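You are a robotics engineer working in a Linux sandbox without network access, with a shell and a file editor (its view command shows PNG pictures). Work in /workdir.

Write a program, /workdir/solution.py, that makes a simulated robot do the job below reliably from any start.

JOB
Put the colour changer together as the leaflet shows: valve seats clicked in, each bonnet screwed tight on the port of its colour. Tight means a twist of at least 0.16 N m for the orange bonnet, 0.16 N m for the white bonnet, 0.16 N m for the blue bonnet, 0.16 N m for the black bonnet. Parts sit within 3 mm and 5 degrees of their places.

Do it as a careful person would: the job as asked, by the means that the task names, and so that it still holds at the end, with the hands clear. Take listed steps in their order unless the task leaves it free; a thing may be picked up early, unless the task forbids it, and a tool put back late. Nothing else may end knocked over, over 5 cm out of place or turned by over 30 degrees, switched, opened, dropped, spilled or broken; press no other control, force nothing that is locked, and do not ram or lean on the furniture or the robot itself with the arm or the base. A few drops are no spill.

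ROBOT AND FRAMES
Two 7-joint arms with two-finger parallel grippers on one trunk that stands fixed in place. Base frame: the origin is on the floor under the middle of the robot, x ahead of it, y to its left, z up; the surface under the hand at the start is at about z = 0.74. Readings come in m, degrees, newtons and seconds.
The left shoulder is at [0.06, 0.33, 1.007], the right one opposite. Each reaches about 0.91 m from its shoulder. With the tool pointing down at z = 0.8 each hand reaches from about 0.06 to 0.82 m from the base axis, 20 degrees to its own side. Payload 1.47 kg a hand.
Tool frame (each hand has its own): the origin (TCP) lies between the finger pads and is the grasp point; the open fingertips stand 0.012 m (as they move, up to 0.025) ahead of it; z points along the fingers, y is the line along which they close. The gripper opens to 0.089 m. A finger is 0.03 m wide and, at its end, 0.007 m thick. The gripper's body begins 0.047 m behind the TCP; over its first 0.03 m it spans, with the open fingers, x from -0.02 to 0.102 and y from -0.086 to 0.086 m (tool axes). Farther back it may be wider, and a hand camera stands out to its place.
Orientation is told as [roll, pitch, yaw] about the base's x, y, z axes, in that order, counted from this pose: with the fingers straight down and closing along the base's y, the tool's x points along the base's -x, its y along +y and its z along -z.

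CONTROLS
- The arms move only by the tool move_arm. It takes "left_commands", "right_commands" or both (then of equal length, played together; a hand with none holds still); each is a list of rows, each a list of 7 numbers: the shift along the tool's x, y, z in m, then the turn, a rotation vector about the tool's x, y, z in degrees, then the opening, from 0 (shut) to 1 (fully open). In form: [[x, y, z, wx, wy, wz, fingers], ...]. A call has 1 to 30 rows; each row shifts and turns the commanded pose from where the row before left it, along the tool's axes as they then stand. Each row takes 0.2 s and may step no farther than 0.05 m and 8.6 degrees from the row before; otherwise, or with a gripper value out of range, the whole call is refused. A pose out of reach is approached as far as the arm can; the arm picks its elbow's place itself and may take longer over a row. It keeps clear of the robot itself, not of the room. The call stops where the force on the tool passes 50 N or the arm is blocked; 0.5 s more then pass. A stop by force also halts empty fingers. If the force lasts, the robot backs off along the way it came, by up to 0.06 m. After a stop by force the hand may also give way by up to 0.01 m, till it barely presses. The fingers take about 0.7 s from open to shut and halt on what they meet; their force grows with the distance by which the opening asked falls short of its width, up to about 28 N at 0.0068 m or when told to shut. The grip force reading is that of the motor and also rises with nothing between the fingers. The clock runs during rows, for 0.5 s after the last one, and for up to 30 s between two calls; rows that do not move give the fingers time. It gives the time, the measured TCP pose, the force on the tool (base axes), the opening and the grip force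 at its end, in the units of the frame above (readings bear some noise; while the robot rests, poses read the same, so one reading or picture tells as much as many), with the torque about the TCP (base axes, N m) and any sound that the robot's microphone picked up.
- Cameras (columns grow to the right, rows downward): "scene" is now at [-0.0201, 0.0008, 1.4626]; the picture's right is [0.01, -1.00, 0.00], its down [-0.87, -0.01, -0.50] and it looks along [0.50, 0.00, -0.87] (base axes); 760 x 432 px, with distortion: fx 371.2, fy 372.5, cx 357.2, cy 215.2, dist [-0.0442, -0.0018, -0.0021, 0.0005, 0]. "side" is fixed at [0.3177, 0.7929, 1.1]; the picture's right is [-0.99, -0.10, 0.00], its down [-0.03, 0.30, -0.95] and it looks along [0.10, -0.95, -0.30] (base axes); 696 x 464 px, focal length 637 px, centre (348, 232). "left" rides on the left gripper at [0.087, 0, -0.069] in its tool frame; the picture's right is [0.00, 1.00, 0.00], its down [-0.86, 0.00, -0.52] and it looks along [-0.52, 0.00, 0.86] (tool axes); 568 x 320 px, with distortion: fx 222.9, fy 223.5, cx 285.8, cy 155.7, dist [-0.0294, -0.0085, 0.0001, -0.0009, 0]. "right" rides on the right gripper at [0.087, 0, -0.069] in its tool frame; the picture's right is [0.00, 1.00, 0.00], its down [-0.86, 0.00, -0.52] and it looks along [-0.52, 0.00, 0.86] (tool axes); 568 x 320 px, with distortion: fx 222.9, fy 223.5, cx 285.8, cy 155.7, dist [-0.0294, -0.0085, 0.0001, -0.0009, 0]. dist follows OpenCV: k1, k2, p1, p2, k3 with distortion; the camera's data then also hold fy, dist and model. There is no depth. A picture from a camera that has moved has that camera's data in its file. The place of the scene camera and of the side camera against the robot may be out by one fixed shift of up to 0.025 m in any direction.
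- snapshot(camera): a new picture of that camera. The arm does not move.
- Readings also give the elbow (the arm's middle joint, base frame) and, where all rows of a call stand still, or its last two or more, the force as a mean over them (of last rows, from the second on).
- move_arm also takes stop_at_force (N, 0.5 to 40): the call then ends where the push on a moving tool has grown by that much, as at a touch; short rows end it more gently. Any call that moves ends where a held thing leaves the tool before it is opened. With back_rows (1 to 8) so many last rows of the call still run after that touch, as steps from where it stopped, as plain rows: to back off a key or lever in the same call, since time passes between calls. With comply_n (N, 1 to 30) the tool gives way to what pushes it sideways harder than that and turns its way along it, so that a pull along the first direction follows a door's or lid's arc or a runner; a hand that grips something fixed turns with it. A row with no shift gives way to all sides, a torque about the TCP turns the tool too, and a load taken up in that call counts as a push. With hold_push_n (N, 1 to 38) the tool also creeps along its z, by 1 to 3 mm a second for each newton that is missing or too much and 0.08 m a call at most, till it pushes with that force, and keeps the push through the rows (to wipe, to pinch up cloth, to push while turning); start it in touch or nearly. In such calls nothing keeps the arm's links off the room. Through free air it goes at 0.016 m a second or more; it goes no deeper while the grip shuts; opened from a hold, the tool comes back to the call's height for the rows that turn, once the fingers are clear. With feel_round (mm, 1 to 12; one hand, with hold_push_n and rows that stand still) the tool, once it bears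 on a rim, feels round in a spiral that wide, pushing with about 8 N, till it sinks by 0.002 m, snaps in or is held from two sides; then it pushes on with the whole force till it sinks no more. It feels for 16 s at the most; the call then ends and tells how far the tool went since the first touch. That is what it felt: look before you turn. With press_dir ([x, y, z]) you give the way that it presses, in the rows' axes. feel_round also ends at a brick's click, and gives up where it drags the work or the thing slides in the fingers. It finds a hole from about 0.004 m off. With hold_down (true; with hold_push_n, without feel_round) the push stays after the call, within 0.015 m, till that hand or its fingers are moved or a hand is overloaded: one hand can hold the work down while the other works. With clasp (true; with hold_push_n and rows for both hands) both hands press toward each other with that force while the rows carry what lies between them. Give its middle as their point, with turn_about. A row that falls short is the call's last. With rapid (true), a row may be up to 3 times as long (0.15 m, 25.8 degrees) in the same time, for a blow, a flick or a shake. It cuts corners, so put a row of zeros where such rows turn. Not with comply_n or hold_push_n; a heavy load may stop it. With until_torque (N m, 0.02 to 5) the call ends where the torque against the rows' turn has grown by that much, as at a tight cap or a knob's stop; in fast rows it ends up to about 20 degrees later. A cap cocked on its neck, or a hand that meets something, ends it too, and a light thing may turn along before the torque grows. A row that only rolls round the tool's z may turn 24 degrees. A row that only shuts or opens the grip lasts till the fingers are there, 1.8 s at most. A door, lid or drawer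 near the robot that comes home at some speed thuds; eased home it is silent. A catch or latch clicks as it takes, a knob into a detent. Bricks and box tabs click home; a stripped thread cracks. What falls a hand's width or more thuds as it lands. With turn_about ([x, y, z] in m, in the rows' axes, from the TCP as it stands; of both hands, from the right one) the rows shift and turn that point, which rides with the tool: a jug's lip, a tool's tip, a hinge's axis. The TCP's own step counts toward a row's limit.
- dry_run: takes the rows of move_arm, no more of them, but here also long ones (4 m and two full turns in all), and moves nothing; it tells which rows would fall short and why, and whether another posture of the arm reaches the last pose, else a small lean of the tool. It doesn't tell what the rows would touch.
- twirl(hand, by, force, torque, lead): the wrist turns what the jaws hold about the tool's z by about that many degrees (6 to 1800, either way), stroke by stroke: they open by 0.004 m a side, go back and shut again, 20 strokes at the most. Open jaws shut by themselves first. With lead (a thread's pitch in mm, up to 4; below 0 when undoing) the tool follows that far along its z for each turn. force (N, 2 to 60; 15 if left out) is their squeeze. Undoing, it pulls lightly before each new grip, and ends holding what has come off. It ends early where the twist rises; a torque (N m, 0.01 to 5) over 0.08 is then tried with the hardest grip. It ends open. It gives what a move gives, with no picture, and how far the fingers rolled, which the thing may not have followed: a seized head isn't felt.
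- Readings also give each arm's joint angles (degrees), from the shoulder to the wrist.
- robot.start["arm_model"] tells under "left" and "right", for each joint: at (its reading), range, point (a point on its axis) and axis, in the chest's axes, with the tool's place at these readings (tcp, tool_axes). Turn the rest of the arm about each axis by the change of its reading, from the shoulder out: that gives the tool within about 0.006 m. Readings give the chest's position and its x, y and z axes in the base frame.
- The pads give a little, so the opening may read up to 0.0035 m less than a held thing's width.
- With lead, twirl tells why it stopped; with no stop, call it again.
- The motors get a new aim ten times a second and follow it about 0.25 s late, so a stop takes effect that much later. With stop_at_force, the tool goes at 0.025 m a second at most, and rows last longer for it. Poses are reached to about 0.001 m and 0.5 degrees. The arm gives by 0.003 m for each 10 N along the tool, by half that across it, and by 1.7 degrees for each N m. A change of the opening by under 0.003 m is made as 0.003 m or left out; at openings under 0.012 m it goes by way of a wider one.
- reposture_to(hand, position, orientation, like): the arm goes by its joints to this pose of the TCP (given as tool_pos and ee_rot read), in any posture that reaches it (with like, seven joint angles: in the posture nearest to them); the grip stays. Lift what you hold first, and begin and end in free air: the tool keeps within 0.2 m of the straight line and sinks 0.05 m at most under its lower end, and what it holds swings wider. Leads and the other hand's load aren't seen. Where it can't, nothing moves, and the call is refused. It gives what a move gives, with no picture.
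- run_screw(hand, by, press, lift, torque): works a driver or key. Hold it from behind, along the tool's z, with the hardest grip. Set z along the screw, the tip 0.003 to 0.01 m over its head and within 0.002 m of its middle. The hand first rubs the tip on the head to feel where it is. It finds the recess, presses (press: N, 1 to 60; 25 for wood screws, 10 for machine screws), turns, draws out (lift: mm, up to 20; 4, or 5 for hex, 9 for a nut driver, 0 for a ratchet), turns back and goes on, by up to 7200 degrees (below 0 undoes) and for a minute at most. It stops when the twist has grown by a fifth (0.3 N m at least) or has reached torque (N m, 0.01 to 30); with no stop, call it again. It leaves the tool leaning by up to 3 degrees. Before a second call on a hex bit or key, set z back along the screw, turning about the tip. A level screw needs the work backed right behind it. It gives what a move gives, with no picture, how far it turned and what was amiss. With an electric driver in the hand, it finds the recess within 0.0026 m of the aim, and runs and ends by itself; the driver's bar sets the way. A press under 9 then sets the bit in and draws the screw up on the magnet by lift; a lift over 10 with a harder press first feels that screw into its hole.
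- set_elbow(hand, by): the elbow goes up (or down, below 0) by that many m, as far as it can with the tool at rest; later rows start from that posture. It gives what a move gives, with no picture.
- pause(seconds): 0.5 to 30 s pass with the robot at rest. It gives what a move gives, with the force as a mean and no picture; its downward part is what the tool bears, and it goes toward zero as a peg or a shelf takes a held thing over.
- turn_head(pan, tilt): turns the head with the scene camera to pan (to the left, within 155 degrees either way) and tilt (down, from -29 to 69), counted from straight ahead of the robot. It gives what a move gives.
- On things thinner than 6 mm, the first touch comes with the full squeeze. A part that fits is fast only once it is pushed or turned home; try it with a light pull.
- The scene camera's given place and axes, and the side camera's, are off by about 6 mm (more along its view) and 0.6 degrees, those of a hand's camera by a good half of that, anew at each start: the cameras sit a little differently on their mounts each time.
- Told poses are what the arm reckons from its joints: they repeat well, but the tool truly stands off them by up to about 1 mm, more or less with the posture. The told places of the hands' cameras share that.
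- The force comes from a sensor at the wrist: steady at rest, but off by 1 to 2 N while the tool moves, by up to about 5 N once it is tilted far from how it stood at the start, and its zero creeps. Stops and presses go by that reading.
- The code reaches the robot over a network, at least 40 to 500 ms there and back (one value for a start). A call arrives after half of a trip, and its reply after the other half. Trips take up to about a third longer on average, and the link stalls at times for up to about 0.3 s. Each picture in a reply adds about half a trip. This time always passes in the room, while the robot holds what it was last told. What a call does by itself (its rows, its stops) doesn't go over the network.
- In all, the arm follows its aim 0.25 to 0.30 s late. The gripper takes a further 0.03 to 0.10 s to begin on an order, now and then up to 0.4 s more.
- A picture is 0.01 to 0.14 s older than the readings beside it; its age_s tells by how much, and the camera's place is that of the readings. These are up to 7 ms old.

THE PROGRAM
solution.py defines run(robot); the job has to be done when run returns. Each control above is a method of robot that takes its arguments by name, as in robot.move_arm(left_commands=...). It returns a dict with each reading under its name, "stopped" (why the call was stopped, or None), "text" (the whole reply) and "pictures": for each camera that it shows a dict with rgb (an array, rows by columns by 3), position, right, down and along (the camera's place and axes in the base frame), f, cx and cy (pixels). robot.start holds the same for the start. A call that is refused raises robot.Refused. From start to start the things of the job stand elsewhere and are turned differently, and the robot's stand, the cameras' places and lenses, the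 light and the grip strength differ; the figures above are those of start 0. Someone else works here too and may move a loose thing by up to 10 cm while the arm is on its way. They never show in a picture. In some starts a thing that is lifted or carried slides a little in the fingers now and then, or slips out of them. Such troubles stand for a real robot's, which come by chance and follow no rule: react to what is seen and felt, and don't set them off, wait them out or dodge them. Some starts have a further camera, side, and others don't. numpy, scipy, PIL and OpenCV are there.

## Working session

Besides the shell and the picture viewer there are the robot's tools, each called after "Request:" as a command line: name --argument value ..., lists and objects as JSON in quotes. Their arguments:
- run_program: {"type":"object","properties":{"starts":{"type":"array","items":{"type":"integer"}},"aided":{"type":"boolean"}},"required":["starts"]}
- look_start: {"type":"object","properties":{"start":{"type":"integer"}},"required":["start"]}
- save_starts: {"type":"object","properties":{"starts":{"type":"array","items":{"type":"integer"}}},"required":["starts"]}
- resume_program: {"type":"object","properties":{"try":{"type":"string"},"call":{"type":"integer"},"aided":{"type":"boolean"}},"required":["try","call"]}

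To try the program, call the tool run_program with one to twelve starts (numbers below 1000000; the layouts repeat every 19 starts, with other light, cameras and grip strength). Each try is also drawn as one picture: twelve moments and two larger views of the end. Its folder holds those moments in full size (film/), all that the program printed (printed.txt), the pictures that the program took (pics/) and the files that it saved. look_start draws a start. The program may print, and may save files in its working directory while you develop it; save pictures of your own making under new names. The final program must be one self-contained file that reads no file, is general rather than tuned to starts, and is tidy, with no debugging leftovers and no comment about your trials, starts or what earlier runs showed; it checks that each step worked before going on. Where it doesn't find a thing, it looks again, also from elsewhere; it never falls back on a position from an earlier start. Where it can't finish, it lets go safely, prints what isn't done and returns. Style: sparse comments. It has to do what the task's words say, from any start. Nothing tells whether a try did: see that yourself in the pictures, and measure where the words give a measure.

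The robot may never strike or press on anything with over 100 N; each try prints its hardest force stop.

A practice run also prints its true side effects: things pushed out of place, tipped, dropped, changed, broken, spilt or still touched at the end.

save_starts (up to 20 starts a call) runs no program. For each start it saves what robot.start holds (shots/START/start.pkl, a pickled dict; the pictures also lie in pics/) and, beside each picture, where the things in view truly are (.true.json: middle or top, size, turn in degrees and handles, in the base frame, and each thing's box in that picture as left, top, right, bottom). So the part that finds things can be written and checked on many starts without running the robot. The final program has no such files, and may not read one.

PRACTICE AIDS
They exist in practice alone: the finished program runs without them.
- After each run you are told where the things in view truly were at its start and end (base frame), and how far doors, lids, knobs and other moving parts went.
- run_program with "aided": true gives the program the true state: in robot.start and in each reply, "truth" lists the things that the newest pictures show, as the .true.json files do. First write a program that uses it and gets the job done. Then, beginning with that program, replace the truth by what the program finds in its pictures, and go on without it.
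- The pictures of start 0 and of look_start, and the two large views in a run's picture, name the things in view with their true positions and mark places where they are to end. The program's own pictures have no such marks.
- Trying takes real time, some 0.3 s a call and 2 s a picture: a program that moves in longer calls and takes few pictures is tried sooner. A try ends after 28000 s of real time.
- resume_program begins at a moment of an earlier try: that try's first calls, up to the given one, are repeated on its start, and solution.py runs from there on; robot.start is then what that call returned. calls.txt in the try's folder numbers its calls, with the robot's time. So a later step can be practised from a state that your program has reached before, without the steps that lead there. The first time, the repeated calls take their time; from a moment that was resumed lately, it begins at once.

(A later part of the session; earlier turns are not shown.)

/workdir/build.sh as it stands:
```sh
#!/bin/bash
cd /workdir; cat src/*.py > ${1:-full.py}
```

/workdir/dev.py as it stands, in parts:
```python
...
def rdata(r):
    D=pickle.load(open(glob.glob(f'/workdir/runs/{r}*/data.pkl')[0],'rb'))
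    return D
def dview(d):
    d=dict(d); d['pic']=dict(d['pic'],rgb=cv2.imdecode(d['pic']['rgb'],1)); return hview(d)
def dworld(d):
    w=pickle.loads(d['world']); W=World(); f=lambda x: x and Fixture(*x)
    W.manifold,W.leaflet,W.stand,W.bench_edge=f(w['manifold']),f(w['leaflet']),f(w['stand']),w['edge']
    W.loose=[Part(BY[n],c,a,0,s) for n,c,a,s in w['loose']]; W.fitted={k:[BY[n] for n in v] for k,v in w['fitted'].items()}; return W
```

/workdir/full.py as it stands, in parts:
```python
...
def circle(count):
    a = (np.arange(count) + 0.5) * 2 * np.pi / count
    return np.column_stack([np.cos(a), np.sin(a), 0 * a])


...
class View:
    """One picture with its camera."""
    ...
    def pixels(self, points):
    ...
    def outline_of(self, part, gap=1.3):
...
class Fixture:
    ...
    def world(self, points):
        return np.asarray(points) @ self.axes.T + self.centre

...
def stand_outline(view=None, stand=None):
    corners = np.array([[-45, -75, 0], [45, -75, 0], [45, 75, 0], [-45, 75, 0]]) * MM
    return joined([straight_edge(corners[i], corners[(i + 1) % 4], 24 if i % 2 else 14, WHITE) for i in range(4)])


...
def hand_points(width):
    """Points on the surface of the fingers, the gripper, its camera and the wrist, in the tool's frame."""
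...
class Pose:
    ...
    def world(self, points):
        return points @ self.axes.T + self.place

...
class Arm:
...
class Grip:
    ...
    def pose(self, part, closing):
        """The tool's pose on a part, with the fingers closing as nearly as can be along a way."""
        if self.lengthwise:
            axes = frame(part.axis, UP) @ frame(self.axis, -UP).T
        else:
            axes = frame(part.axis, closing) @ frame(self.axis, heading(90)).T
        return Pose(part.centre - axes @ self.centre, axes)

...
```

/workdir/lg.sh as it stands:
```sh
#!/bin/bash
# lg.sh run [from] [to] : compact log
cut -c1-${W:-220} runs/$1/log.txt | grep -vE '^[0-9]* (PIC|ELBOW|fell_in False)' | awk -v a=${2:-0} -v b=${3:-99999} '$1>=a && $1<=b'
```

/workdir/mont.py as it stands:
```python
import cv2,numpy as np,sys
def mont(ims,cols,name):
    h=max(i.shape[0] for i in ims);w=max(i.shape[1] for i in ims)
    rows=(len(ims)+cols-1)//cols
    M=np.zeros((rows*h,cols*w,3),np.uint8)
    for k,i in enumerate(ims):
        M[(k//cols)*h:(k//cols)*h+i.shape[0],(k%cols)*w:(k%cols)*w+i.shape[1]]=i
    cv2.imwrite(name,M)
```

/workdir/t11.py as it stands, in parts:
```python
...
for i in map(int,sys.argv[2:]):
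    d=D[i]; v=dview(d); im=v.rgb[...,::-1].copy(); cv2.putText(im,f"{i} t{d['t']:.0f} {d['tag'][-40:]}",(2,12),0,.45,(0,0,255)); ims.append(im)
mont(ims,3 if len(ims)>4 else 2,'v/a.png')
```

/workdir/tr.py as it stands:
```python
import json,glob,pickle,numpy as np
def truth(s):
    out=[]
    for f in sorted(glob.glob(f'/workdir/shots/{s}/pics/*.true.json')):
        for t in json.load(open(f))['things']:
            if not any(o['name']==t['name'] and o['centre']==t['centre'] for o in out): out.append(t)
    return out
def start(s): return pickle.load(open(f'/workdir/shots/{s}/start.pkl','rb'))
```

```bash
cd /workdir; W=200 ./lg.sh 021_start7 200 1000 | grep -vE 'detect $' | head -120
```

```text
200 detect <piston needle [661.5 355.4 751.3] t92 s0.22 err [156.5 269.4  -4.7] tilt 92/135> <piston needle [506.1  75.1 749.5] t65 s0.22 err [  1.1 -10.9  -6.5] tilt 65/135> <piston needle [495.2 370
211 examine None
222 examine <piston needle [504.6  85.6 755.6] t135 s0.48 err [-0.4 -0.4 -0.4] tilt 135/135>
227 prepare <move left sl0 L0 op34 port1 short0 c1.2 roll 98>92 put[638.3 153.4 838.5] <piston needle [534.7 -41.2 771.8] t0 s0.33 err [ 0.7  0.8 -0.2] tilt 0/0>>
236   pick l stop_=5 [534.7 -40.7 800.1] F [ 0.4  0.2 -0.1] tz 0.01 w 0.0334  
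241 check_grip <piston needle [564.  152.4 806.1] t0 s0.00 err [1.  0.4 0.1] tilt 0/0>
250   enter l stop_=4 [637.8 153.3 846.1] F [ 1.   2.3 -1.1] tz 0.0 w 0.0228  17 :  
250 enter 0.0079
263   feel_top l stop_=3 [638.2 154.  854.1] F [0.6 0.3 0.2] tz 0.0 w 0.0  17 :  
264 feel_top -0.0002
264 fit DONE piston needle orange
303 examine None
312 detect <piston needle [537.8 -91.1 771.6] t0 s0.55 err [-0.2 -0.1 -0.4] tilt 0/0> <piston needle [521.4  57.8 749.5] t65 s0.25 err [ 16.4 -28.2  -6.5] tilt 65/135> <piston needle [477.6  51.6 749.
325 prepare <move left sl0 L0 op34 port1 short0 c1.2 roll 101>97 put[638.4  91.4 838.5] <piston needle [539.5 -90.8 771.5] t0 s0.55 err [ 1.5  0.2 -0.5] tilt 0/0>>
332   pick l stop_=5 [539.6 -90.3 800.4] F [ 0.1 -0.3  0.3] tz -0.01 w 0.0338  
335 TESTDROP
338 EXC enter Setback('the piston needle slipped out of the left hand')
342 detect <piston needle [390.8 344.3 749.5] t65 s0.24 err [-114.2  258.3   -6.5] tilt 65/135> <piston needle [570.9  30.9 751.3] t92 s0.21 err [ 0.9 -0.1  0.3] tilt 92/92>
354 examine <piston needle [571.3  32.  751.5] t92 s0.29 err [1.3 1.  0.5] tilt 92/92>
363 examine <piston needle [571.6  31.4 751.2] t92 s0.29 err [1.6 0.4 0.2] tilt 92/92>
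363 prepare <move left sl70 L0 op34 port1 short0 c3.6 roll 228>249 put[622.4  75.4 819.6] <piston needle [571.6  31.4 751.2] t92 s0.21 err [1.6 0.4 0.2] tilt 92/92>>
378   pick l stop_=5 [581.   33.9 779. ] F [-0.7 -0.6  1.2] tz -0.02 w 0.0338  13 :  
388 examine <piston needle [571.2  31.7 751.4] t92 s0.27 err [1.2 0.7 0.4] tilt 92/92>
388 prepare <move left sl70 L0 op34 port1 short0 c3.5 roll 227>249 put[622.4  75.4 819.6] <piston needle [571.2  31.7 751.4] t92 s0.21 err [1.2 0.7 0.4] tilt 92/92>>
402   pick l stop_=5 [581.1  35.  779.6] F [-0.6 -1.1  0.9] tz -0.05 w 0.0338  13 :  
412 examine <piston needle [571.3  31.4 751.4] t92 s0.29 err [1.3 0.4 0.4] tilt 92/92>
412 prepare <move left sl70 L0 op34 port1 short0 c3.6 roll 228>249 put[622.4  75.4 819.6] <piston needle [571.3  31.4 751.4] t92 s0.21 err [1.3 0.4 0.4] tilt 92/92>>
425   pick l stop_=5 [580.4  33.9 779.5] F [-0.4 -0.2  1. ] tz -0.01 w 0.0334  13 :  
435 examine <piston needle [571.6  31.5 751.1] t92 s0.28 err [1.6 0.5 0.1] tilt 92/92>
435 prepare <move left sl70 L0 op34 port1 short0 c3.7 roll 229>249 put[622.4  75.4 819.6] <piston needle [571.6  31.5 751.1] t92 s0.21 err [1.6 0.5 0.1] tilt 92/92>>
450   pick l stop_=5 [581.3  35.1 779.2] F [-0.8 -0.5  1.1] tz -0.01 w 0.0346  13 :  
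460 examine <piston needle [571.2  31.3 751.3] t92 s0.29 err [1.2 0.3 0.3] tilt 92/92>
460 prepare <move left sl70 L0 op34 port1 short0 c3.7 roll 228>249 put[622.4  75.4 819.6] <piston needle [571.2  31.3 751.3] t92 s0.21 err [1.2 0.3 0.3] tilt 92/92>>
474   pick l stop_=5 [581.2  35.  779.3] F [-1.3 -0.6  1.1] tz -0.03 w 0.0338  13 :  
485 examine <piston needle [571.3  31.5 751.1] t92 s0.28 err [1.3 0.5 0.1] tilt 92/92>
485 prepare <move left sl80 L0 op34 port1 short0 c3.7 roll 230>234 put[622.6  82.3 812.1] <piston needle [571.3  31.5 751.1] t92 s0.21 err [1.3 0.5 0.1] tilt 92/92>>
500   pick l stop_=5 [573.6  31.9 769.5] F [ 0.2 -0.4  0.2] tz -0.01 w 0.0334  
506 check_grip <piston needle [564.4  91.5 814.3] t0 s0.00 err [0.4 0.5 0.3] tilt 0/1>
508 TESTDROP
512 EXC enter Setback('the piston needle slipped out of the left hand')
513   recover l [622.   81.2 896.5] F [ 2.1 -0.3 -2.2] tz 0.18 w 0.0  2 : the held thing left the tool 
523   feel_top l stop_=3 [638.3  91.8 854.2] F [ 0.2 -0.4  0.9] tz 0.02 w 0.0  17 :  
524 feel_top -0.0001
524 fell_in True
534   feel_top l stop_=3 [639.4  91.  854.4] F [ 0.4 -0.4  0.5] tz 0.01 w 0.0  17 :  
535 feel_top 0.0001
535 fit DONE piston needle white
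545 examine <piston needle [504.8  85.8 755.8] t134 s0.43 err [-0.2 -0.2 -0.2] tilt 134/135>
545 prepare <move left sl0 L0 op34 port0 short2 c2.6 roll 89>84 put[535.  116.7 773.4] <piston needle [504.8  85.8 755.8] t134 s0.22 err [-0.2 -0.2 -0.2] tilt 134/135>>
554   pick l stop_=5 [507.9  81.3 780.2] F [ 0.2 -0.1  1.2] tz 0.02 w 0.0334  16 :  
567 examine <piston needle [504.4  85.7 755.9] t135 s0.44 err [-0.6 -0.3 -0.1] tilt 135/135>
567 prepare <move left sl0 L0 op33 port0 short2 c2.6 roll 269>264 put[535.  116.8 773.5] <piston needle [504.4  85.7 755.9] t135 s0.22 err [-0.6 -0.3 -0.1] tilt 135/135>>
577   pick l stop_=5 [506.4  81.3 781.2] F [ 0.2 -0.2  1.2] tz 0.01 w 0.0338  16 :  
588 examine <piston needle [504.6  85.6 755.9] t134 s0.45 err [-0.4 -0.4 -0.1] tilt 134/135>
588 prepare <move left sl0 L0 op34 port0 short2 c2.6 roll 89>84 put[535.1 116.8 773.4] <piston needle [504.6  85.6 755.9] t134 s0.22 err [-0.4 -0.4 -0.1] tilt 134/135>>
599   pick l stop_=5 [506.3  81.1 781.5] F [ 0.4 -0.5  0.5] tz 0.0 w 0.0334  15 :  
611 examine <piston needle [504.6  85.7 755.8] t135 s0.46 err [-0.4 -0.3 -0.2] tilt 135/135>
611 prepare <move left sl0 L0 op33 port0 short2 c2.6 roll 269>264 put[534.8 116.8 773.5] <piston needle [504.6  85.7 755.8] t135 s0.22 err [-0.4 -0.3 -0.2] tilt 135/135>>
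620   pick l stop_=5 [505.6  81.3 781.1] F [ 0.7 -0.5  1.7] tz 0.01 w 0.0327  15 :  
632 examine <piston needle [504.6  85.8 755.7] t135 s0.46 err [-0.4 -0.2 -0.3] tilt 135/135>
632 prepare <move left sl0 L0 op33 port0 short2 c2.6 roll 89>84 put[534.9 116.8 773.4] <piston needle [504.6  85.8 755.7] t135 s0.22 err [-0.4 -0.2 -0.3] tilt 135/135>>
642   pick l stop_=5 [506.6  81.4 780.9] F [ 0.1 -0.6  0.9] tz 0.02 w 0.0338  16 :  
654 examine <piston needle [504.8  85.6 755.6] t134 s0.44 err [-0.2 -0.4 -0.4] tilt 134/135>
654 prepare <move left sl0 L0 op41 port0 short2 c2.6 roll 254>249 put[535.  116.7 773.4] <piston needle [504.8  85.6 755.6] t134 s0.22 err [-0.2 -0.4 -0.4] tilt 134/135>>
665   pick l stop_=5 [505.6  80.8 781.4] F [ 0.1 -0.6  1.1] tz 0.01 w 0.0407  15 :  
676 examine <piston needle [504.8  86.  755.7] t135 s0.43 err [-0.2 -0.  -0.3] tilt 135/135>
676 prepare <move left sl0 L0 op33 port0 short2 c2.6 roll 89>84 put[534.7 116.8 773.5] <piston needle [504.8  86.  755.7] t135 s0.22 err [-0.2 -0.  -0.3] tilt 135/135>>
684   pick l stop_=5 [505.4  81.8 780.4] F [ 0.1 -0.6  0.3] tz 0.01 w 0.0319  15 :  
696 examine <piston needle [504.6  85.3 755.8] t134 s0.45 err [-0.4 -0.7 -0.2] tilt 134/135>
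696 prepare <move left sl0 L0 op41 port0 short2 c2.6 roll 254>249 put[535.1 116.8 773.4] <piston needle [504.6  85.3 755.8] t134 s0.22 err [-0.4 -0.7 -0.2] tilt 134/135>>
704   pick l stop_=5 [506.8  80.3 781.4] F [-0.2 -0.5  1.5] tz 0.01 w 0.041  16 :  
715 examine <piston needle [504.8  85.8 755.7] t135 s0.45 err [-0.2 -0.2 -0.3] tilt 135/135>
715 prepare <move left sl0 L0 op33 port0 short2 c2.7 roll 89>84 put[535.  116.8 773.5] <piston needle [504.8  85.8 755.7] t135 s0.22 err [-0.2 -0.2 -0.3] tilt 135/135>>
726   pick l stop_=5 [504.8  82.7 778.7] F [0.2 0.  0.1] tz 0.02 w 0.0338  15 :  
739 examine <piston needle [504.6  85.7 755.8] t135 s0.41 err [-0.4 -0.3 -0.2] tilt 135/135>
739 prepare <move left sl0 L0 op33 port0 short2 c2.6 roll 269>264 put[534.9 116.8 773.5] <piston needle [504.6  85.7 755.8] t135 s0.22 err [-0.4 -0.3 -0.2] tilt 135/135>>
747   pick l stop_=5 [505.6  81.9 770.2] F [ 0.4 -0.9  0.8] tz 0.02 w 0.0327  
760   set_down l stop_=3 [534.7 116.4 773.8] F [ 0.2 -0.7  0.1] tz 0.02 w 0.0239  
773 examine <piston needle [533.9 122.1 755.8] t135 s0.40 err [-0.1  0.1 -0.2] tilt 135/135>
777 detect <paint strainer [492.1  38.6 748.8] t90 s0.47 err [ 1.1 -0.4 -0.2] tilt 90/90> <paint strainer [666.8 304.8 766. ] t0 s0.24 err [175.8 265.8  17. ] tilt 0/90>
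790 examine <paint strainer [491.7  38.4 748.8] t89 s0.43 err [ 0.7 -0.6 -0.2] tilt 89/90>
790 prepare <move left sl110 L0 op34 port0 short4 c3.5 roll 123>24 put[537.2 121.  775.4] <piston needle [533.9 122.1 755.8] t135 s0.00 err [-0.1  0.1 -0.2] tilt 135/135>>
801   pick l stop_=5 [535.  111.  771.5] F [1.  0.1 0.4] tz 0.06 w 0.0338  
804 check_grip <piston needle [533.4 122.6 771.2] t135 s0.00 err [0.4 0.6 0.2] tilt 135/135>
813   set_down l stop_=3 [537.5 121.5 775.5] F [ 0.2 -0.7  0.7] tz -0.03 w 0.0228  
834 examine <piston needle [543.3 121.2 749.3] t65 s0.38 err [-0.7  0.2  0.3] tilt 65/64>
834 prepare <move right sl45 L0 op34 port1 short0 c1.6 roll 315>255 put[642.7  11.  825.3] <piston needle [543.3 121.2 749.3] t65 s0.00 err [-0.7  0.2  0.3] tilt 65/64>>
846   pick r stop_=5 [537.2 122.  773. ] F [-0.5 -1.3 -0.5] tz 0.07 w 0.0338  
849 TESTDROP
854 EXC enter Setback('the piston needle slipped out of the right hand')
863 detect <piston needle [517.6  78.8 751.3] t92 s0.39 err [-0.4  0.8  0.3] tilt 92/92>
873 examine <piston needle [518.   78.7 751.1] t92 s0.31 err [-0.   0.7  0.1] tilt 92/92>
883 examine <piston needle [517.9  78.8 751.1] t92 s0.32 err [-0.1  0.8  0.1] tilt 92/92>
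883 prepare <move right sl90 L0 op34 port1 short0 c2.0 roll 181>239 put[637.8  10.6 820. ] <piston needle [517.9  78.8 751.1] t92 s0.39 err [-0.1  0.8  0.1] tilt 92/92>>
895   pick r stop_=5 [525.7  86.  769.9] F [-0.2 -1.1 -0.8] tz -0.01 w 0.0338  
902 check_grip <piston needle [562.9  28.8 830.9] t0 s0.00 err [-0.1 -0.2  0.9] tilt 0/0>
914   enter r stop_=4 [638.2  11.1 827.3] F [ 0.3 -2.2  0.8] tz 0.02 w 0.0224  18 :  
914 enter 0.0079
929   feel_top r stop_=3 [638.3  29.9 854.2] F [-0.2 -1.5  0. ] tz -0.01 w 0.0  17 :  
930 feel_top -0.0001
930 fit DONE piston needle blue
941 prepare <move left sl0 L0 op26 port1 short0 c1.5 roll 128>122 put[638.3 153.4 857.5] <valve spring [482.6   4.3 759.1] t0 s0.83 err [ 0.6  0.3 -0.9] tilt 0/0>>
950   pick l stop_=5 [482.3   4.3 785.1] F [ 0.2 -0.9  0.2] tz 0.0 w 0.0255  
957 check_grip <valve spring [563.4 155.5 792.7] t0 s0.00 err [-0.6  2.5 -2.3] tilt 0/1>
957 TESTDROP
960 EXC enter Setback('the valve spring slipped out of the left hand')
963 detect <valve spring [578.8 158.9 749.9] t0 s0.41 err [ 1.8 -1.1 -0.1] tilt 0/0> <valve spring [342.7  68.4 750. ] t0 s0.25 err [-143.3  114.4  -10. ] tilt 0/0>
972 examine <valve spring [577.7 158.6 749.6] t0 s0.32 err [ 0.7 -1.4 -0.4] tilt 0/0>
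988 examine <valve spring [580.6 160.5 750.2] t21 s0.39 err [3.6 0.5 0.2] tilt 21/0>
993 prepare <move left sl0 L0 op26 port1 short0 c1.5 roll 71>77 put[638.3 153.4 857.5] <valve spring [486.4 -45.9 759.4] t0 s0.76 err [ 0.4  0.1 -0.6] tilt 0/0>>
998   pick l stop_=5 [486.  -46.5 785.9] F [ 0.5 -1.1  0.4] tz 0.02 w 0.0255  
```

```bash
cd /workdir; grep -E '^(363|35[0-9]|54[0-9]|567) PIC' runs/021_start7/log.txt; cat > t13.py <<'E'
from t9 import *
D=rdata(sys.argv[1]); ims=[]
for i in map(int,sys.argv[2:]):
    d=D[i]; v=dview(d); W=dworld(D[min(i+1,len(D)-1)]); im=cv2.resize(v.rgb[...,::-1].copy(),None,fx=1.3,fy=1.3,interpolation=cv2.INTER_CUBIC)
    def pts(P,c):
        for q in v.pixels(P)*1.3+.15: cv2.circle(im,(int(round(q[0])),int(round(q[1]))),1,c,-1)
    if W.stand: pts(W.stand.world(stand_outline().points),(0,0,255))
    for p in W.loose: pts(v.outline_of(p).points,(0,255,0))
    cv2.putText(im,f"{i} t{d['t']:.0f} {d['tag'][-40:]}",(2,12),0,.45,(0,0,255)); ims.append(im)
mont(ims,2,'v/a.png')
E
```

```text
354 PIC35 advance/prepare/find/look_for/confirm/locate/examine/look
357 PIC36 advance/prepare/locate/examine/look
363 PIC37 advance/prepare/locate/examine/look
545 PIC50 advance/prepare/locate/examine/look
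567 PIC52 advance/prepare/locate/examine/look
```

```bash
cd /workdir; python3 t13.py 021_start7 36 37 49 50
```

```text
(no output)
```

View /workdir/v/a.png

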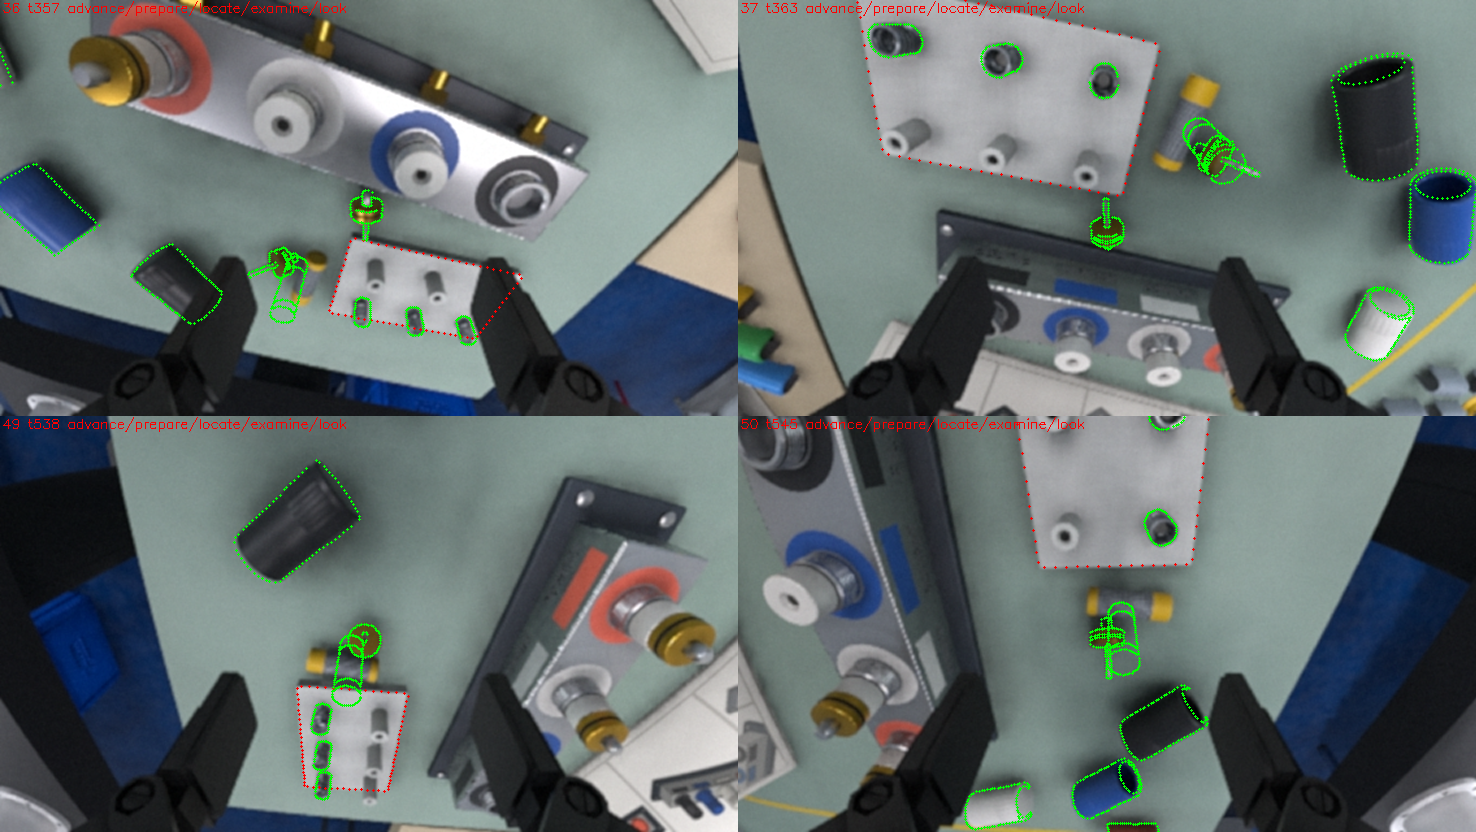

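```bash
cd /workdir; cat > /tmp/h.py <<'E'
from dev import *
from tr import start
class FR:
    def __init__(s,S): s.start=S
S=start(0); v=View(S['pictures']['side'],np.ones(3)*100); a=Arm(FR(S),'left'); print(a.pose)
c=v.pixels(a.pose.world(np.array([[.03,0,-.05]])))[0]; print(c); k=4
A=np.array([[k,0,450-k*c[0]],[0,k,400-k*c[1]]]); im=cv2.warpAffine(v.rgb[...,::-1].copy(),A,(900,800),flags=cv2.INTER_CUBIC); im=(255*(im/255.)**.6).astype(np.uint8)
for q in v.pixels(a.pose.world(hand_points(.089))):
    q=A@[*q,1]; cv2.circle(im,(int(q[0]),int(q[1])),2,(0,0,255),-1)
cv2.imwrite('v/a.png',im)
E
PYTHONPATH=. python3 /tmp/h.py; ls runs/021_start7/film
```

```text
00_0s.png
01_45s.png
02_97s.png
03_156s.png
04_241s.png
05_378s.png
06_581s.png
07_720s.png
08_889s.png
09_1095s.png
10_1347s.png
11_1632s.pngTraceback (most recent call last):
  File "/tmp/h.py", line 1, in <module>
    from dev import *
  File "/workdir/dev.py", line 3, in <module>
    from full import *
  File "/workdir/full.py", line 8, in <module>
    import cv2
ModuleNotFoundError: No module named 'cv2'
```

View /workdir/v/a.png

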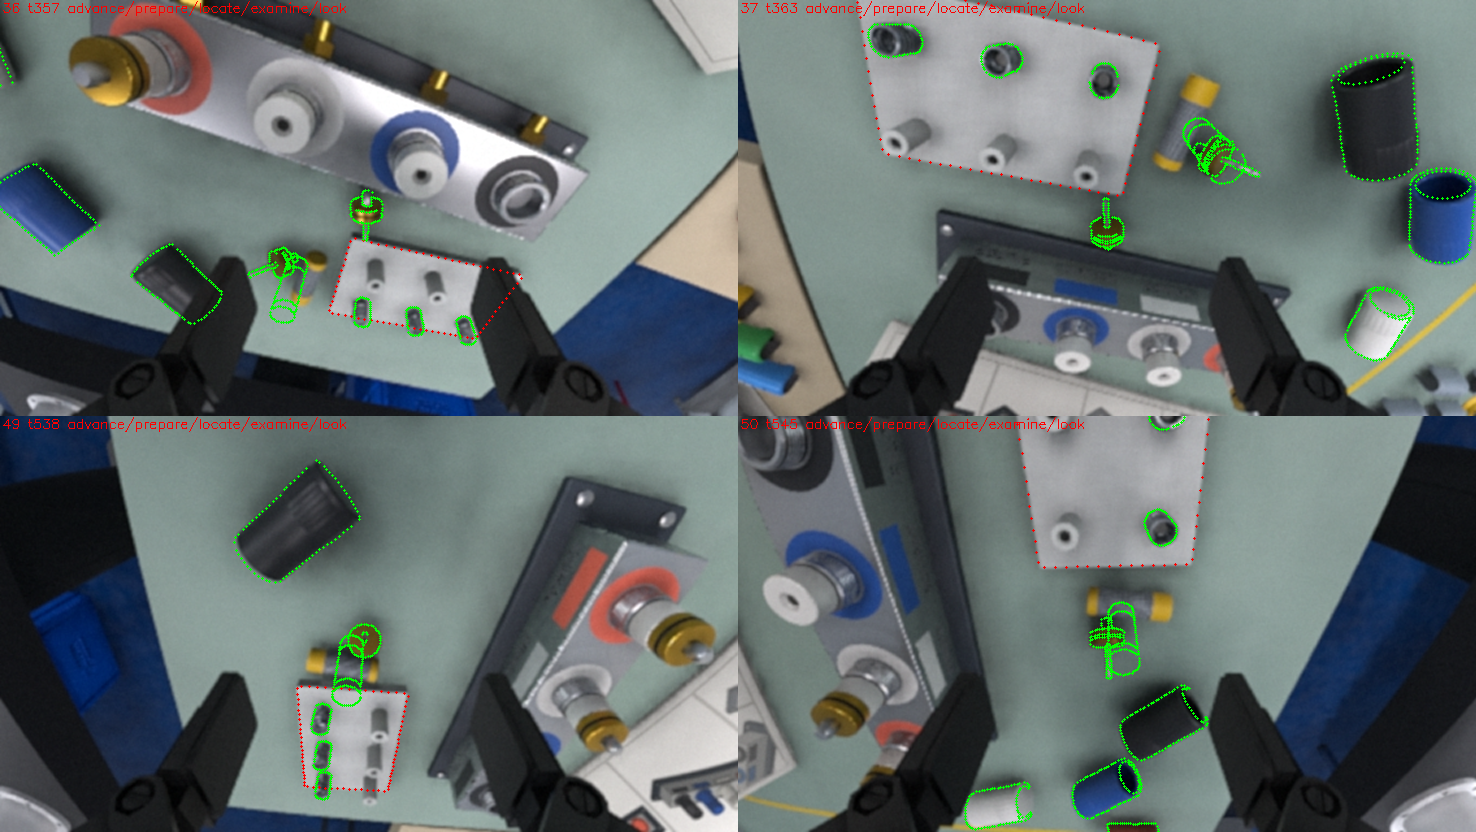

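```bash
cd /workdir; cp /tmp/h.py h.py; python3 h.py
```

```text
Pose(place=array([0.437 , 0.152 , 1.0395]), axes=array([[-1.    ,  0.0017,  0.    ],
       [ 0.0017,  1.    ,  0.    ],
       [ 0.    ,  0.    , -1.    ]]))
[322.6351  43.9514]
```

View /workdir/v/a.png

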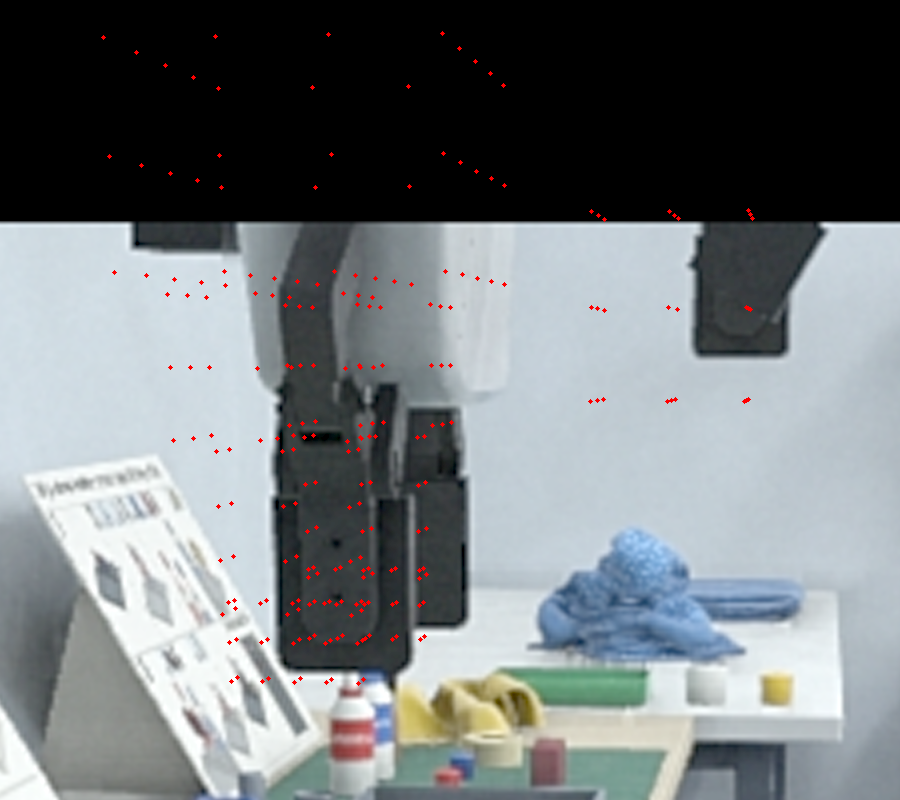

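```bash
cd /workdir; W=190 ./lg.sh 021_start7 1000 1420 | grep -vE 'detect $' | head -70
```

```text
1001 TESTDROP
1009 detect <valve spring [474.6 -31.5 747.5] t90 s0.49 err [ 1.6  4.5 -9.5] tilt 90/90>
1018 examine <valve spring [473.2 -35.  757.1] t101 s0.44 err [0.2 1.  0.1] tilt 101/90>
1030 examine <valve spring [473.5 -35.5 756.4] t90 s0.38 err [ 0.5  0.5 -0.6] tilt 90/90>
1030 prepare <move left sl90 L0 op26 port1 short0 c4.4 roll 174>105 put[638.3 173.4 848.5] <valve spring [473.5 -35.5 756.4] t90 s0.49 err [ 0.5  0.5 -0.6] tilt 90/90>>
1039   pick l stop_=5 [485.3 -48.6 776. ] F [ 0.5 -1.   0.5] tz 0.02 w 0.0258  
1045 check_grip <valve spring [564.8 154.7 812. ] t10 s0.00 err [ 0.8 -0.3 -1. ] tilt 10/178>
1055   enter l stop_=4 [637.9 169.2 854.1] F [-2.2 -4.5  3.6] tz 0.18 w 0.0144  
1055 enter 0.0008
1070   feel_top l stop_=3 [638.3 153.5 866.4] F [ 0.4 -1.1  1. ] tz 0.01 w 0.0  17 :  
1071 feel_top 0.0006
1071 fit DONE valve spring orange
1075 prepare <move left sl0 L0 op26 port1 short0 c1.5 roll 120>112 put[638.4  91.4 857.5] <valve spring [491.2 -95.5 759.4] t0 s0.78 err [ 0.2  0.5 -0.6] tilt 0/0>>
1083   pick l stop_=5 [491.5 -95.3 785. ] F [ 0.5 -0.9  0.3] tz 0.01 w 0.0258  
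1086 TESTDROP
1090 EXC enter Setback('the valve spring slipped out of the left hand')
1093 detect <valve spring [540.9  29.3 758.6] t0 s0.50 err [ 0.9 -0.7 -1.4] tilt 0/0> <valve spring [343.2 484.6 750. ] t0 s0.33 err [-233.8  324.6    0. ] tilt 0/0>
1102 examine <valve spring [540.7  30.2 757.9] t0 s0.30 err [ 0.7  0.2 -2.1] tilt 0/0>
1106 prepare <move left sl0 L0 op26 port1 short0 c2.3 roll 273>277 put[638.4  91.4 857.5] <valve spring [533.4  17.1 757.9] t0 s0.50 err [ -6.6 -12.9  -2.1] tilt 0/0>>
1112   pick l stop_=5 [533.4  17.6 783.1] F [ 0.5 -0.9  0.4] tz 0.01 w 0.0255  
1118 check_grip <valve spring [563.6  88.7 798.9] t0 s0.00 err [ -4.4 -16.3  -1.1] tilt 0/1>
1123   enter l stop_=4 [638.9  93.7 855.6] F [ 0.5 -0.9  1.4] tz 0.02 w 0.0148  
1123 enter 0.0001
1126 fit DONE valve spring white
1136 examine None
1142 detect <valve spring [681.7 475.  750. ] t0 s0.50 err [104.7 315.    0. ] tilt 0/0> <valve spring [579.  158.4 750. ] t0 s0.28 err [ 2.  -1.6 -0. ] tilt 0/0> <valve spring [604.2  68.1 
1153 examine <valve spring [578.8 159.6 749.8] t0 s0.34 err [ 1.8 -0.4 -0.2] tilt 0/0>
1163 examine <valve spring [580.7 159.3 752.5] t14 s0.33 err [ 3.7 -0.7  2.5] tilt 14/0>
1163 prepare <move left sl0 L0 op26 port1 short0 c2.8 roll 183>177 put[638.5  29.4 857.5] <valve spring [580.7 159.3 752.5] t14 s0.28 err [ 3.7 -0.7  2.5] tilt 14/0>>
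1174   pick l stop_=5 [586.6 157.8 777.1] F [ 0.3 -0.4  0.5] tz 0.01 w 0.0255  
1177 TESTDROP
1180 EXC enter Setback('the valve spring slipped out of the left hand')
1185 detect <valve spring [680.9 474.6 750. ] t0 s0.48 err [ 40.9 321.6 -82. ] tilt 0/180> <valve spring [555.2 145.2 750. ] t0 s0.28 err [ 1.2 -2.8  3. ] tilt 0/90>
1196 examine <valve spring [554.6 148.6 747.5] t90 s0.32 err [0.6 0.6 0.5] tilt 90/90>
1216 examine <valve spring [553.8 148.7 746.7] t90 s0.54 err [-0.2  0.7 -0.3] tilt 90/90>
1216 prepare <move right sl90 L0 op26 port1 short0 c2.8 roll 287>255 put[642.9  10.3 848.5] <valve spring [553.8 148.7 746.7] t90 s0.28 err [-0.2  0.7 -0.3] tilt 90/90>>
1231   pick r stop_=5 [538.4 156.3 767. ] F [ 0.5 -1.3 -0.4] tz 0.0 w 0.0255  
1233 TESTDROP
1238 EXC enter Setback('the valve spring slipped out of the right hand')
1247 detect <valve spring [668.8 182.4 756.5] t90 s0.25 err [ 35.8  60.4 -41.5] tilt 90/0> <valve spring [609.  205.2 747.5] t90 s0.24 err [-24.   83.2 -50.5] tilt 90/0>
1267 examine <valve spring [668. 158. 797.] t0 s0.26 err [ 28.   5. -35.] tilt 0/180>
1281 examine None
1287 detect <valve spring [679.6 475.4 750. ] t0 s0.44 err [ 39.6 322.4 -82. ] tilt 0/180> <valve spring [673.2  64.9 798.1] t0 s0.22 err [ 40.2 -57.1   0.1] tilt 0/0> <valve spring [673.2  
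1297 examine None
1306 examine None
1311 detect <valve spring [ 658.3 -104.3  750. ] t0 s0.29 err [ 98.3 -84.3   3. ] tilt 0/90> <valve spring [ 612.1 -104.1  750. ] t0 s0.27 err [ 52.1 -84.1   3. ] tilt 0/90>
1331 examine None
1341 examine None
1345 detect <valve spring [560.8 -20.  747.5] t90 s0.77 err [ 0.8 -0.   0.5] tilt 90/90>
1345 survey bon0.80 bon0.78 bon0.77 bon0.66 str0.47 spr0.77 [637.7  60.6 788. ]
1362 examine <valve spring [558.1 -19.  747.5] t90 s0.46 err [-1.9  1.   0.5] tilt 90/90>
1373 examine <valve spring [558.1 -19.7 747.3] t90 s0.40 err [-1.9  0.3  0.3] tilt 90/90>
1373 EXC prepare Setback('there is no way to take the valve spring')
1384 examine <valve spring [558.7 -19.8 747.3] t90 s0.46 err [-1.3  0.2  0.3] tilt 90/90>
1384 EXC prepare Setback('there is no way to take the valve spring')
1397 examine <valve spring [558.2 -19.9 747.2] t90 s0.44 err [-1.8  0.1  0.2] tilt 90/90>
1397 EXC prepare Setback('there is no way to take the valve spring')
1407 examine <valve spring [558.3 -20.  746.8] t90 s0.47 err [-1.7 -0.  -0.2] tilt 90/90>
1407 EXC prepare Setback('there is no way to take the valve spring')
1420 examine <valve spring [558.5 -19.9 747.1] t90 s0.42 err [-1.5  0.1  0.1] tilt 90/90>
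1420 EXC prepare Setback('there is no way to take the valve spring')
```

```bash
cd /workdir; W=170 ./lg.sh 021_start9 200 1200 | grep -vE 'detect|check_grip|DONE|feel_top [lr]' | head -110
```

```text
205 prepare <move left sl0 L0 op34 port1 short0 c1.2 roll 157>162 put[537.7  91.1 838.5] <piston needle [ 404.8 -106.   771.8] t0 s0.39 err [-0.2 -0.  -0.2] tilt 0/0>>
211   pick l stop_=5 [ 404.8 -105.8  800.6] F [0.3 0.2 0.3] tz 0.02 w 0.034  
214 TESTDROP
218 EXC enter Setback('the piston needle slipped out of the left hand')
231 examine <piston needle [466.2 -10.5 750.9] t92 s0.36 err [-0.8  0.5 -0.1] tilt 92/92>
242 examine <piston needle [466.2 -10.7 751. ] t92 s0.35 err [-0.8  0.3 -0. ] tilt 92/92>
242 prepare <move left sl80 L0 op34 port1 short0 c3.1 roll 316>283 put[533.   73.5 828.1] <piston needle [466.2 -10.7 751. ] t92 s0.32 err [-0.8  0.3 -0. ] tilt 92/92>>
256   pick l stop_=5 [462.9   8.  769.6] F [0.8 0.8 0.2] tz -0.01 w 0.034  13 :  
266 examine <piston needle [466.1 -10.5 750.9] t92 s0.33 err [-0.9  0.5 -0.1] tilt 92/92>
266 prepare <move left sl80 L0 op34 port1 short0 c3.3 roll 314>284 put[532.2  70.6 828.1] <piston needle [466.1 -10.5 750.9] t92 s0.32 err [-0.9  0.5 -0.1] tilt 92/92>>
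279   pick l stop_=5 [464.7   8.7 771.1] F [0.3 0.6 1.6] tz 0.03 w 0.0335  
282 TESTDROP
286 EXC enter Setback('the piston needle slipped out of the left hand')
309 examine <piston needle [467.9  87.6 755.7] t135 s0.44 err [-0.1 -0.4 -0.3] tilt 135/135>
351 examine <piston needle [467.8  87.9 756. ] t135 s0.46 err [-0.2 -0.1  0. ] tilt 135/135>
351 prepare <move right sl-90 L0 op34 port0 short2 c3.2 roll 208>124 put[416.6 194.6 772.5] <piston needle [467.8  87.9 756. ] t135 s0.44 err [-0.2 -0.1  0. ] tilt 135/13
362   pick r stop_=5 [465.4  76.4 770.2] F [ 0.3  0.5 -0.3] tz 0.06 w 0.034  
376   set_down r stop_=3 [415.9 195.5 771.5] F [ 0.   0.3 -0.5] tz 0.01 w 0.0228  
389 examine <piston needle [415.3 195.4 751.1] t92 s0.28 err [-0.7  0.4  0.1] tilt 92/92>
389 prepare <move right sl55 L0 op34 port1 short0 c1.5 roll 302>260 put[547.3  74.2 823.6] <piston needle [415.3 195.4 751.1] t92 s0.00 err [-0.7  0.4  0.1] tilt 92/92>>
398   pick r stop_=5 [400.8 195.3 771.2] F [0.1 0.2 0. ] tz 0.03 w 0.0335  
408 TESTDROP
411 EXC enter Setback('the piston needle slipped out of the right hand')
438 examine None
454 examine <piston needle [492.1  91.5 747.9] t65 s0.37 err [11.1  0.5 -8.1] tilt 65/135>
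471 examine <piston needle [477.3  91.5 762.5] t138 s0.41 err [-3.7  0.5  6.5] tilt 138/135>
490 examine <piston needle [480.7  90.9 757.1] t135 s0.41 err [-0.3 -0.1  1.1] tilt 135/135>
494 prepare <move left sl0 L0 op34 port1 short0 c1.1 roll 279>282 put[537.7  91.1 838.5] <piston needle [ 412.1 -156.1  771.8] t0 s0.35 err [-0.9 -1.1 -0.2] tilt 0/0>>
503   pick l stop_=5 [ 411.4 -156.4  799.7] F [ 1.  -0.1  0.7] tz 0.01 w 0.0344  
519   enter l stop_=4 [537.7  90.4 839. ] F [ 0.9 -0.4  1.2] tz 0.02 w 0.0228  22 :  
519 enter 0.0003
531 examine <piston needle [491.6  93.4 747.8] t65 s0.36 err [10.6  2.4 -8.2] tilt 65/135>
531 prepare <move left sl80 L0 op34 port1 short0 c4.7 roll 47>274 put[528.4  13.3 832.1] <piston needle [491.6  93.4 747.8] t65 s0.41 err [10.6  2.4 -8.2] tilt 65/135>>
539   pick l stop_=5 [480.1  89.6 774.2] F [ 0.8 -0.2  0.8] tz 0.0 w 0.0344  
557   enter l stop_=4 [528.9  12.8 840.2] F [ 1.1 -0.1  1.3] tz 0.14 w 0.0228  18 :  
557 enter 0.0081
574 feel_top -0.0031
592 examine <piston needle [518.8  -4.6 803.8] t135 s0.48 err [-0.2  0.4 -0.2] tilt 135/135>
601 examine <piston needle [518.7  -4.7 803.9] t135 s0.47 err [-0.3  0.3 -0.1] tilt 135/135>
601 prepare <move left sl0 L0 op31 port0 short2 c3.0 roll 95>125 put[412.6 201.4 775.2] <piston needle [518.7  -4.7 803.9] t135 s0.38 err [-0.3  0.3 -0.1] tilt 135/135>>
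610   pick l stop_=5 [521.4   2.1 820.4] F [ 0.7 -0.3  0.7] tz 0.05 w 0.0308  
613 TESTDROP
628 examine <piston needle [433.8 169.6 751.3] t92 s0.34 err [-0.2 -0.4  0.3] tilt 92/92>
638 examine <piston needle [433.8 169.3 751.2] t92 s0.33 err [-0.2 -0.7  0.2] tilt 92/92>
638 prepare <move left sl80 L0 op34 port1 short0 c2.0 roll 122>274 put[528.4  13.3 828.1] <piston needle [433.8 169.3 751.2] t92 s0.28 err [-0.2 -0.7  0.2] tilt 92/92>>
644   pick l stop_=5 [436.3 151.4 768.3] F [ 0.8 -0.3  0.9] tz 0.03 w 0.034  
665   enter l stop_=4 [528.9  14.8 830.5] F [ 1.1 -0.3  0.9] tz 0.16 w 0.0224  21 :  
665 enter 0.0020
677 feel_top 0.0003
685 prepare <move left sl0 L0 op26 port1 short0 c1.5 roll 114>110 put[538.  153.1 857.5] <valve spring [349.4 -64.3 759.4] t1 s0.65 err [-0.6 -0.3 -0.6] tilt 1/0>>
692   pick l stop_=5 [349.7 -65.1 786.1] F [ 1.  -0.7  0.6] tz 0.03 w 0.026  
695 TESTDROP
708 prepare <move left sl0 L0 op26 port1 short0 c1.4 roll 129>125 put[538.  153.1 857.5] <valve spring [349.2 -64.4 759.5] t0 s0.50 err [-0.8 -0.4 -0.5] tilt 0/0>>
714   pick l stop_=5 [350.3 -63.5 785. ] F [0.7 0.  0.8] tz 0.02 w 0.0256  
727   enter l stop_=4 [538.  154.4 858. ] F [ 0.9 -0.5  1. ] tz 0.01 w 0.0149  13 :  
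727 enter 0.0004
734 prepare <move left sl0 L0 op26 port1 short0 c1.5 roll 131>132 put[537.7  91.1 857.5] <valve spring [ 357.5 -113.8  759.5] t0 s0.83 err [-0.5  0.2 -0.5] tilt 0/0>>
739   pick l stop_=5 [ 357.1 -114.4  785.4] F [ 0.6 -0.3  0.6] tz 0.02 w 0.0256  
752   enter l stop_=4 [539.1  89.3 858. ] F [ 0.6 -0.6  0.3] tz 0.03 w 0.0149  
752 enter -0.0007
759 prepare <move left sl0 L0 op26 port1 short0 c1.5 roll 133>137 put[537.5  29.1 857.5] <valve spring [ 365.1 -163.2  759.6] t0 s0.83 err [ 0.1 -0.2 -0.4] tilt 0/0>>
767   pick l stop_=5 [ 365.4 -163.3  784.9] F [ 0.7 -0.6  0.9] tz 0.02 w 0.0264  
770 TESTDROP
774 EXC enter Setback('the valve spring slipped out of the left hand')
794 examine None
805 examine None
812 survey bon0.80 bon0.76 bon0.72 bon0.52 str0.32 spr0.65 [537.6  60.1 788. ]
821 REPOSTURE right
828 examine <valve spring [ 385.6 -103.2  757.3] t90 s0.36 err [0.6 0.8 0.3] tilt 90/90>
838 examine <valve spring [ 384.7 -103.2  758.1] t0 s0.42 err [-0.3  0.8  1.1] tilt 0/90>
838 prepare <move right sl0 L0 op26 port1 short0 c2.3 roll 310>308 put[537.6  29.6 857.5] <valve spring [ 384.7 -103.2  758.1] t0 s0.65 err [-0.3  0.8  1.1] tilt 0/90>>
848   pick r stop_=5 [ 385.2 -103.6  784.1] F [ 0.2 -0.2 -0.5] tz 0.01 w 0.0256  
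850 TESTDROP
853 EXC enter Setback('the valve spring slipped out of the right hand')
878 examine <valve spring [ 384.6 -104.8  757.3] t90 s0.30 err [-0.4  0.2  0.3] tilt 90/90>
890 examine <valve spring [ 384.1 -104.3  758.2] t0 s0.42 err [-0.9  0.7  1.2] tilt 0/90>
890 prepare <move right sl0 L0 op26 port1 short0 c2.2 roll 310>308 put[537.6  29.6 857.5] <valve spring [ 384.1 -104.3  758.2] t0 s0.39 err [-0.9  0.7  1.2] tilt 0/90>>
895   pick r stop_=5 [ 383.5 -104.6  783.9] F [ 0.3  0.  -0.4] tz -0.01 w 0.026  
898   pick r [ 383.3 -105.1  801.7] F [ 0.1  0.1 -0.7] tz 0.0 w 0.0  2 : the held thing left the tool 
922 examine <valve spring [ 383.2 -105.3  757.6] t90 s0.32 err [0.2 0.7 0.6] tilt 90/90>
934 examine <valve spring [ 382.9 -105.2  756.8] t2 s0.45 err [-0.1  0.8 -0.2] tilt 2/90>
934 prepare <move right sl0 L0 op26 port1 short0 c2.3 roll 145>143 put[537.6  29.6 857.5] <valve spring [ 382.9 -105.2  756.8] t2 s0.36 err [-0.1  0.8 -0.2] tilt 2/90>>
945   pick r stop_=5 [ 383.3 -106.2  783.1] F [ 0.1  0.2 -0.7] tz 0.01 w 0.0256  
947 TESTDROP
951 EXC enter Setback('the valve spring slipped out of the right hand')
964 examine <valve spring [466.    1.7 747.4] t90 s0.24 err [-0.   0.7  0.4] tilt 90/90>
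975 examine <valve spring [466.8   1.  747.5] t12 s0.43 err [ 0.8 -0.   0.5] tilt 12/90>
975 prepare <move right sl0 L0 op26 port1 short0 c1.0 roll 320>308 put[537.6  29.6 857.5] <valve spring [466.8   1.  747.5] t12 s0.39 err [ 0.8 -0.   0.5] tilt 12/90>>
984   pick r stop_=5 [462.2   3.8 772.9] F [ 0.2  0.  -0.8] tz 0.01 w 0.026  
986   pick r [462.5   7.6 779.8] F [-0.1  0.6  0. ] tz -0.01 w 0.0  1 : the held thing left the tool 
1005 examine <valve spring [466.7  -8.  749.9] t0 s0.41 err [-1.3  0.   2.9] tilt 0/90>
1008 prepare <move right sl0 L0 op26 port1 short0 c0.9 roll 306>308 put[537.6  29.6 857.5] <valve spring [464.5  -7.9 749.9] t0 s0.53 err [-3.5  0.1  2.9] tilt 0/90>>
1013   pick r stop_=5 [465.1  -7.7 775.3] F [ 0.2  0.5 -0.5] tz 0.01 w 0.0256  
1036 examine <valve spring [469.1  -7.9 747. ] t90 s0.34 err [0.1 1.1 0. ] tilt 90/90>
1047 examine <valve spring [468.4  -7.8 746.8] t2 s0.49 err [-0.6  1.2 -0.2] tilt 2/90>
1047 prepare <move right sl0 L0 op26 port1 short0 c1.0 roll 322>308 put[537.6  29.6 857.5] <valve spring [468.4  -7.8 746.8] t2 s0.53 err [-0.6  1.2 -0.2] tilt 2/90>>
1055   pick r stop_=5 [469.1  -8.  773.5] F [-0.2  0.4 -0.4] tz 0.01 w 0.026  
1076 examine <valve spring [471.2  -9.6 747.2] t90 s0.37 err [0.2 0.4 0.2] tilt 90/90>
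1087 examine <valve spring [471.8  -9.6 747.4] t90 s0.44 err [0.8 0.4 0.4] tilt 90/90>
1087 prepare <move right sl90 L0 op26 port1 short0 c3.2 roll 321>250 put[542.8  10.3 848.5] <valve spring [471.8  -9.6 747.4] t90 s0.39 err [0.8 0.4 0.4] tilt 90/90>>
1098   pick r stop_=5 [455.2 -10.3 767. ] F [ 0.   0.2 -0.7] tz 0.0 w 0.0256  
1118   enter r stop_=4 [541.7  12.6 852.4] F [-0.3 -0.5  2.4] tz 0.13 w 0.0149  
1118 enter 0.0004
1132 feel_top 0.0011
1136 prepare <move right sl0 L0 op29 port1 short0 c0.0 roll 254>253 put[538.  -32.4 851. ] <paint strainer [290.6  81.7 765.9] t0 s0.32 err [-0.4  0.7 -0.1] tilt 0/0>>
1143   pick r stop_=5 [290.8  81.6 803.6] F [-0.1  0.  -0.4] tz 0.0 w 0.0284  
1153   enter r stop_=4 [538.1 -32.2 852.1] F [ 0.3  0.1 -0.1] tz 0.0 w 0.0176  15 :  
1153 enter 0.0011
1161 END cpu 59.707742162
```

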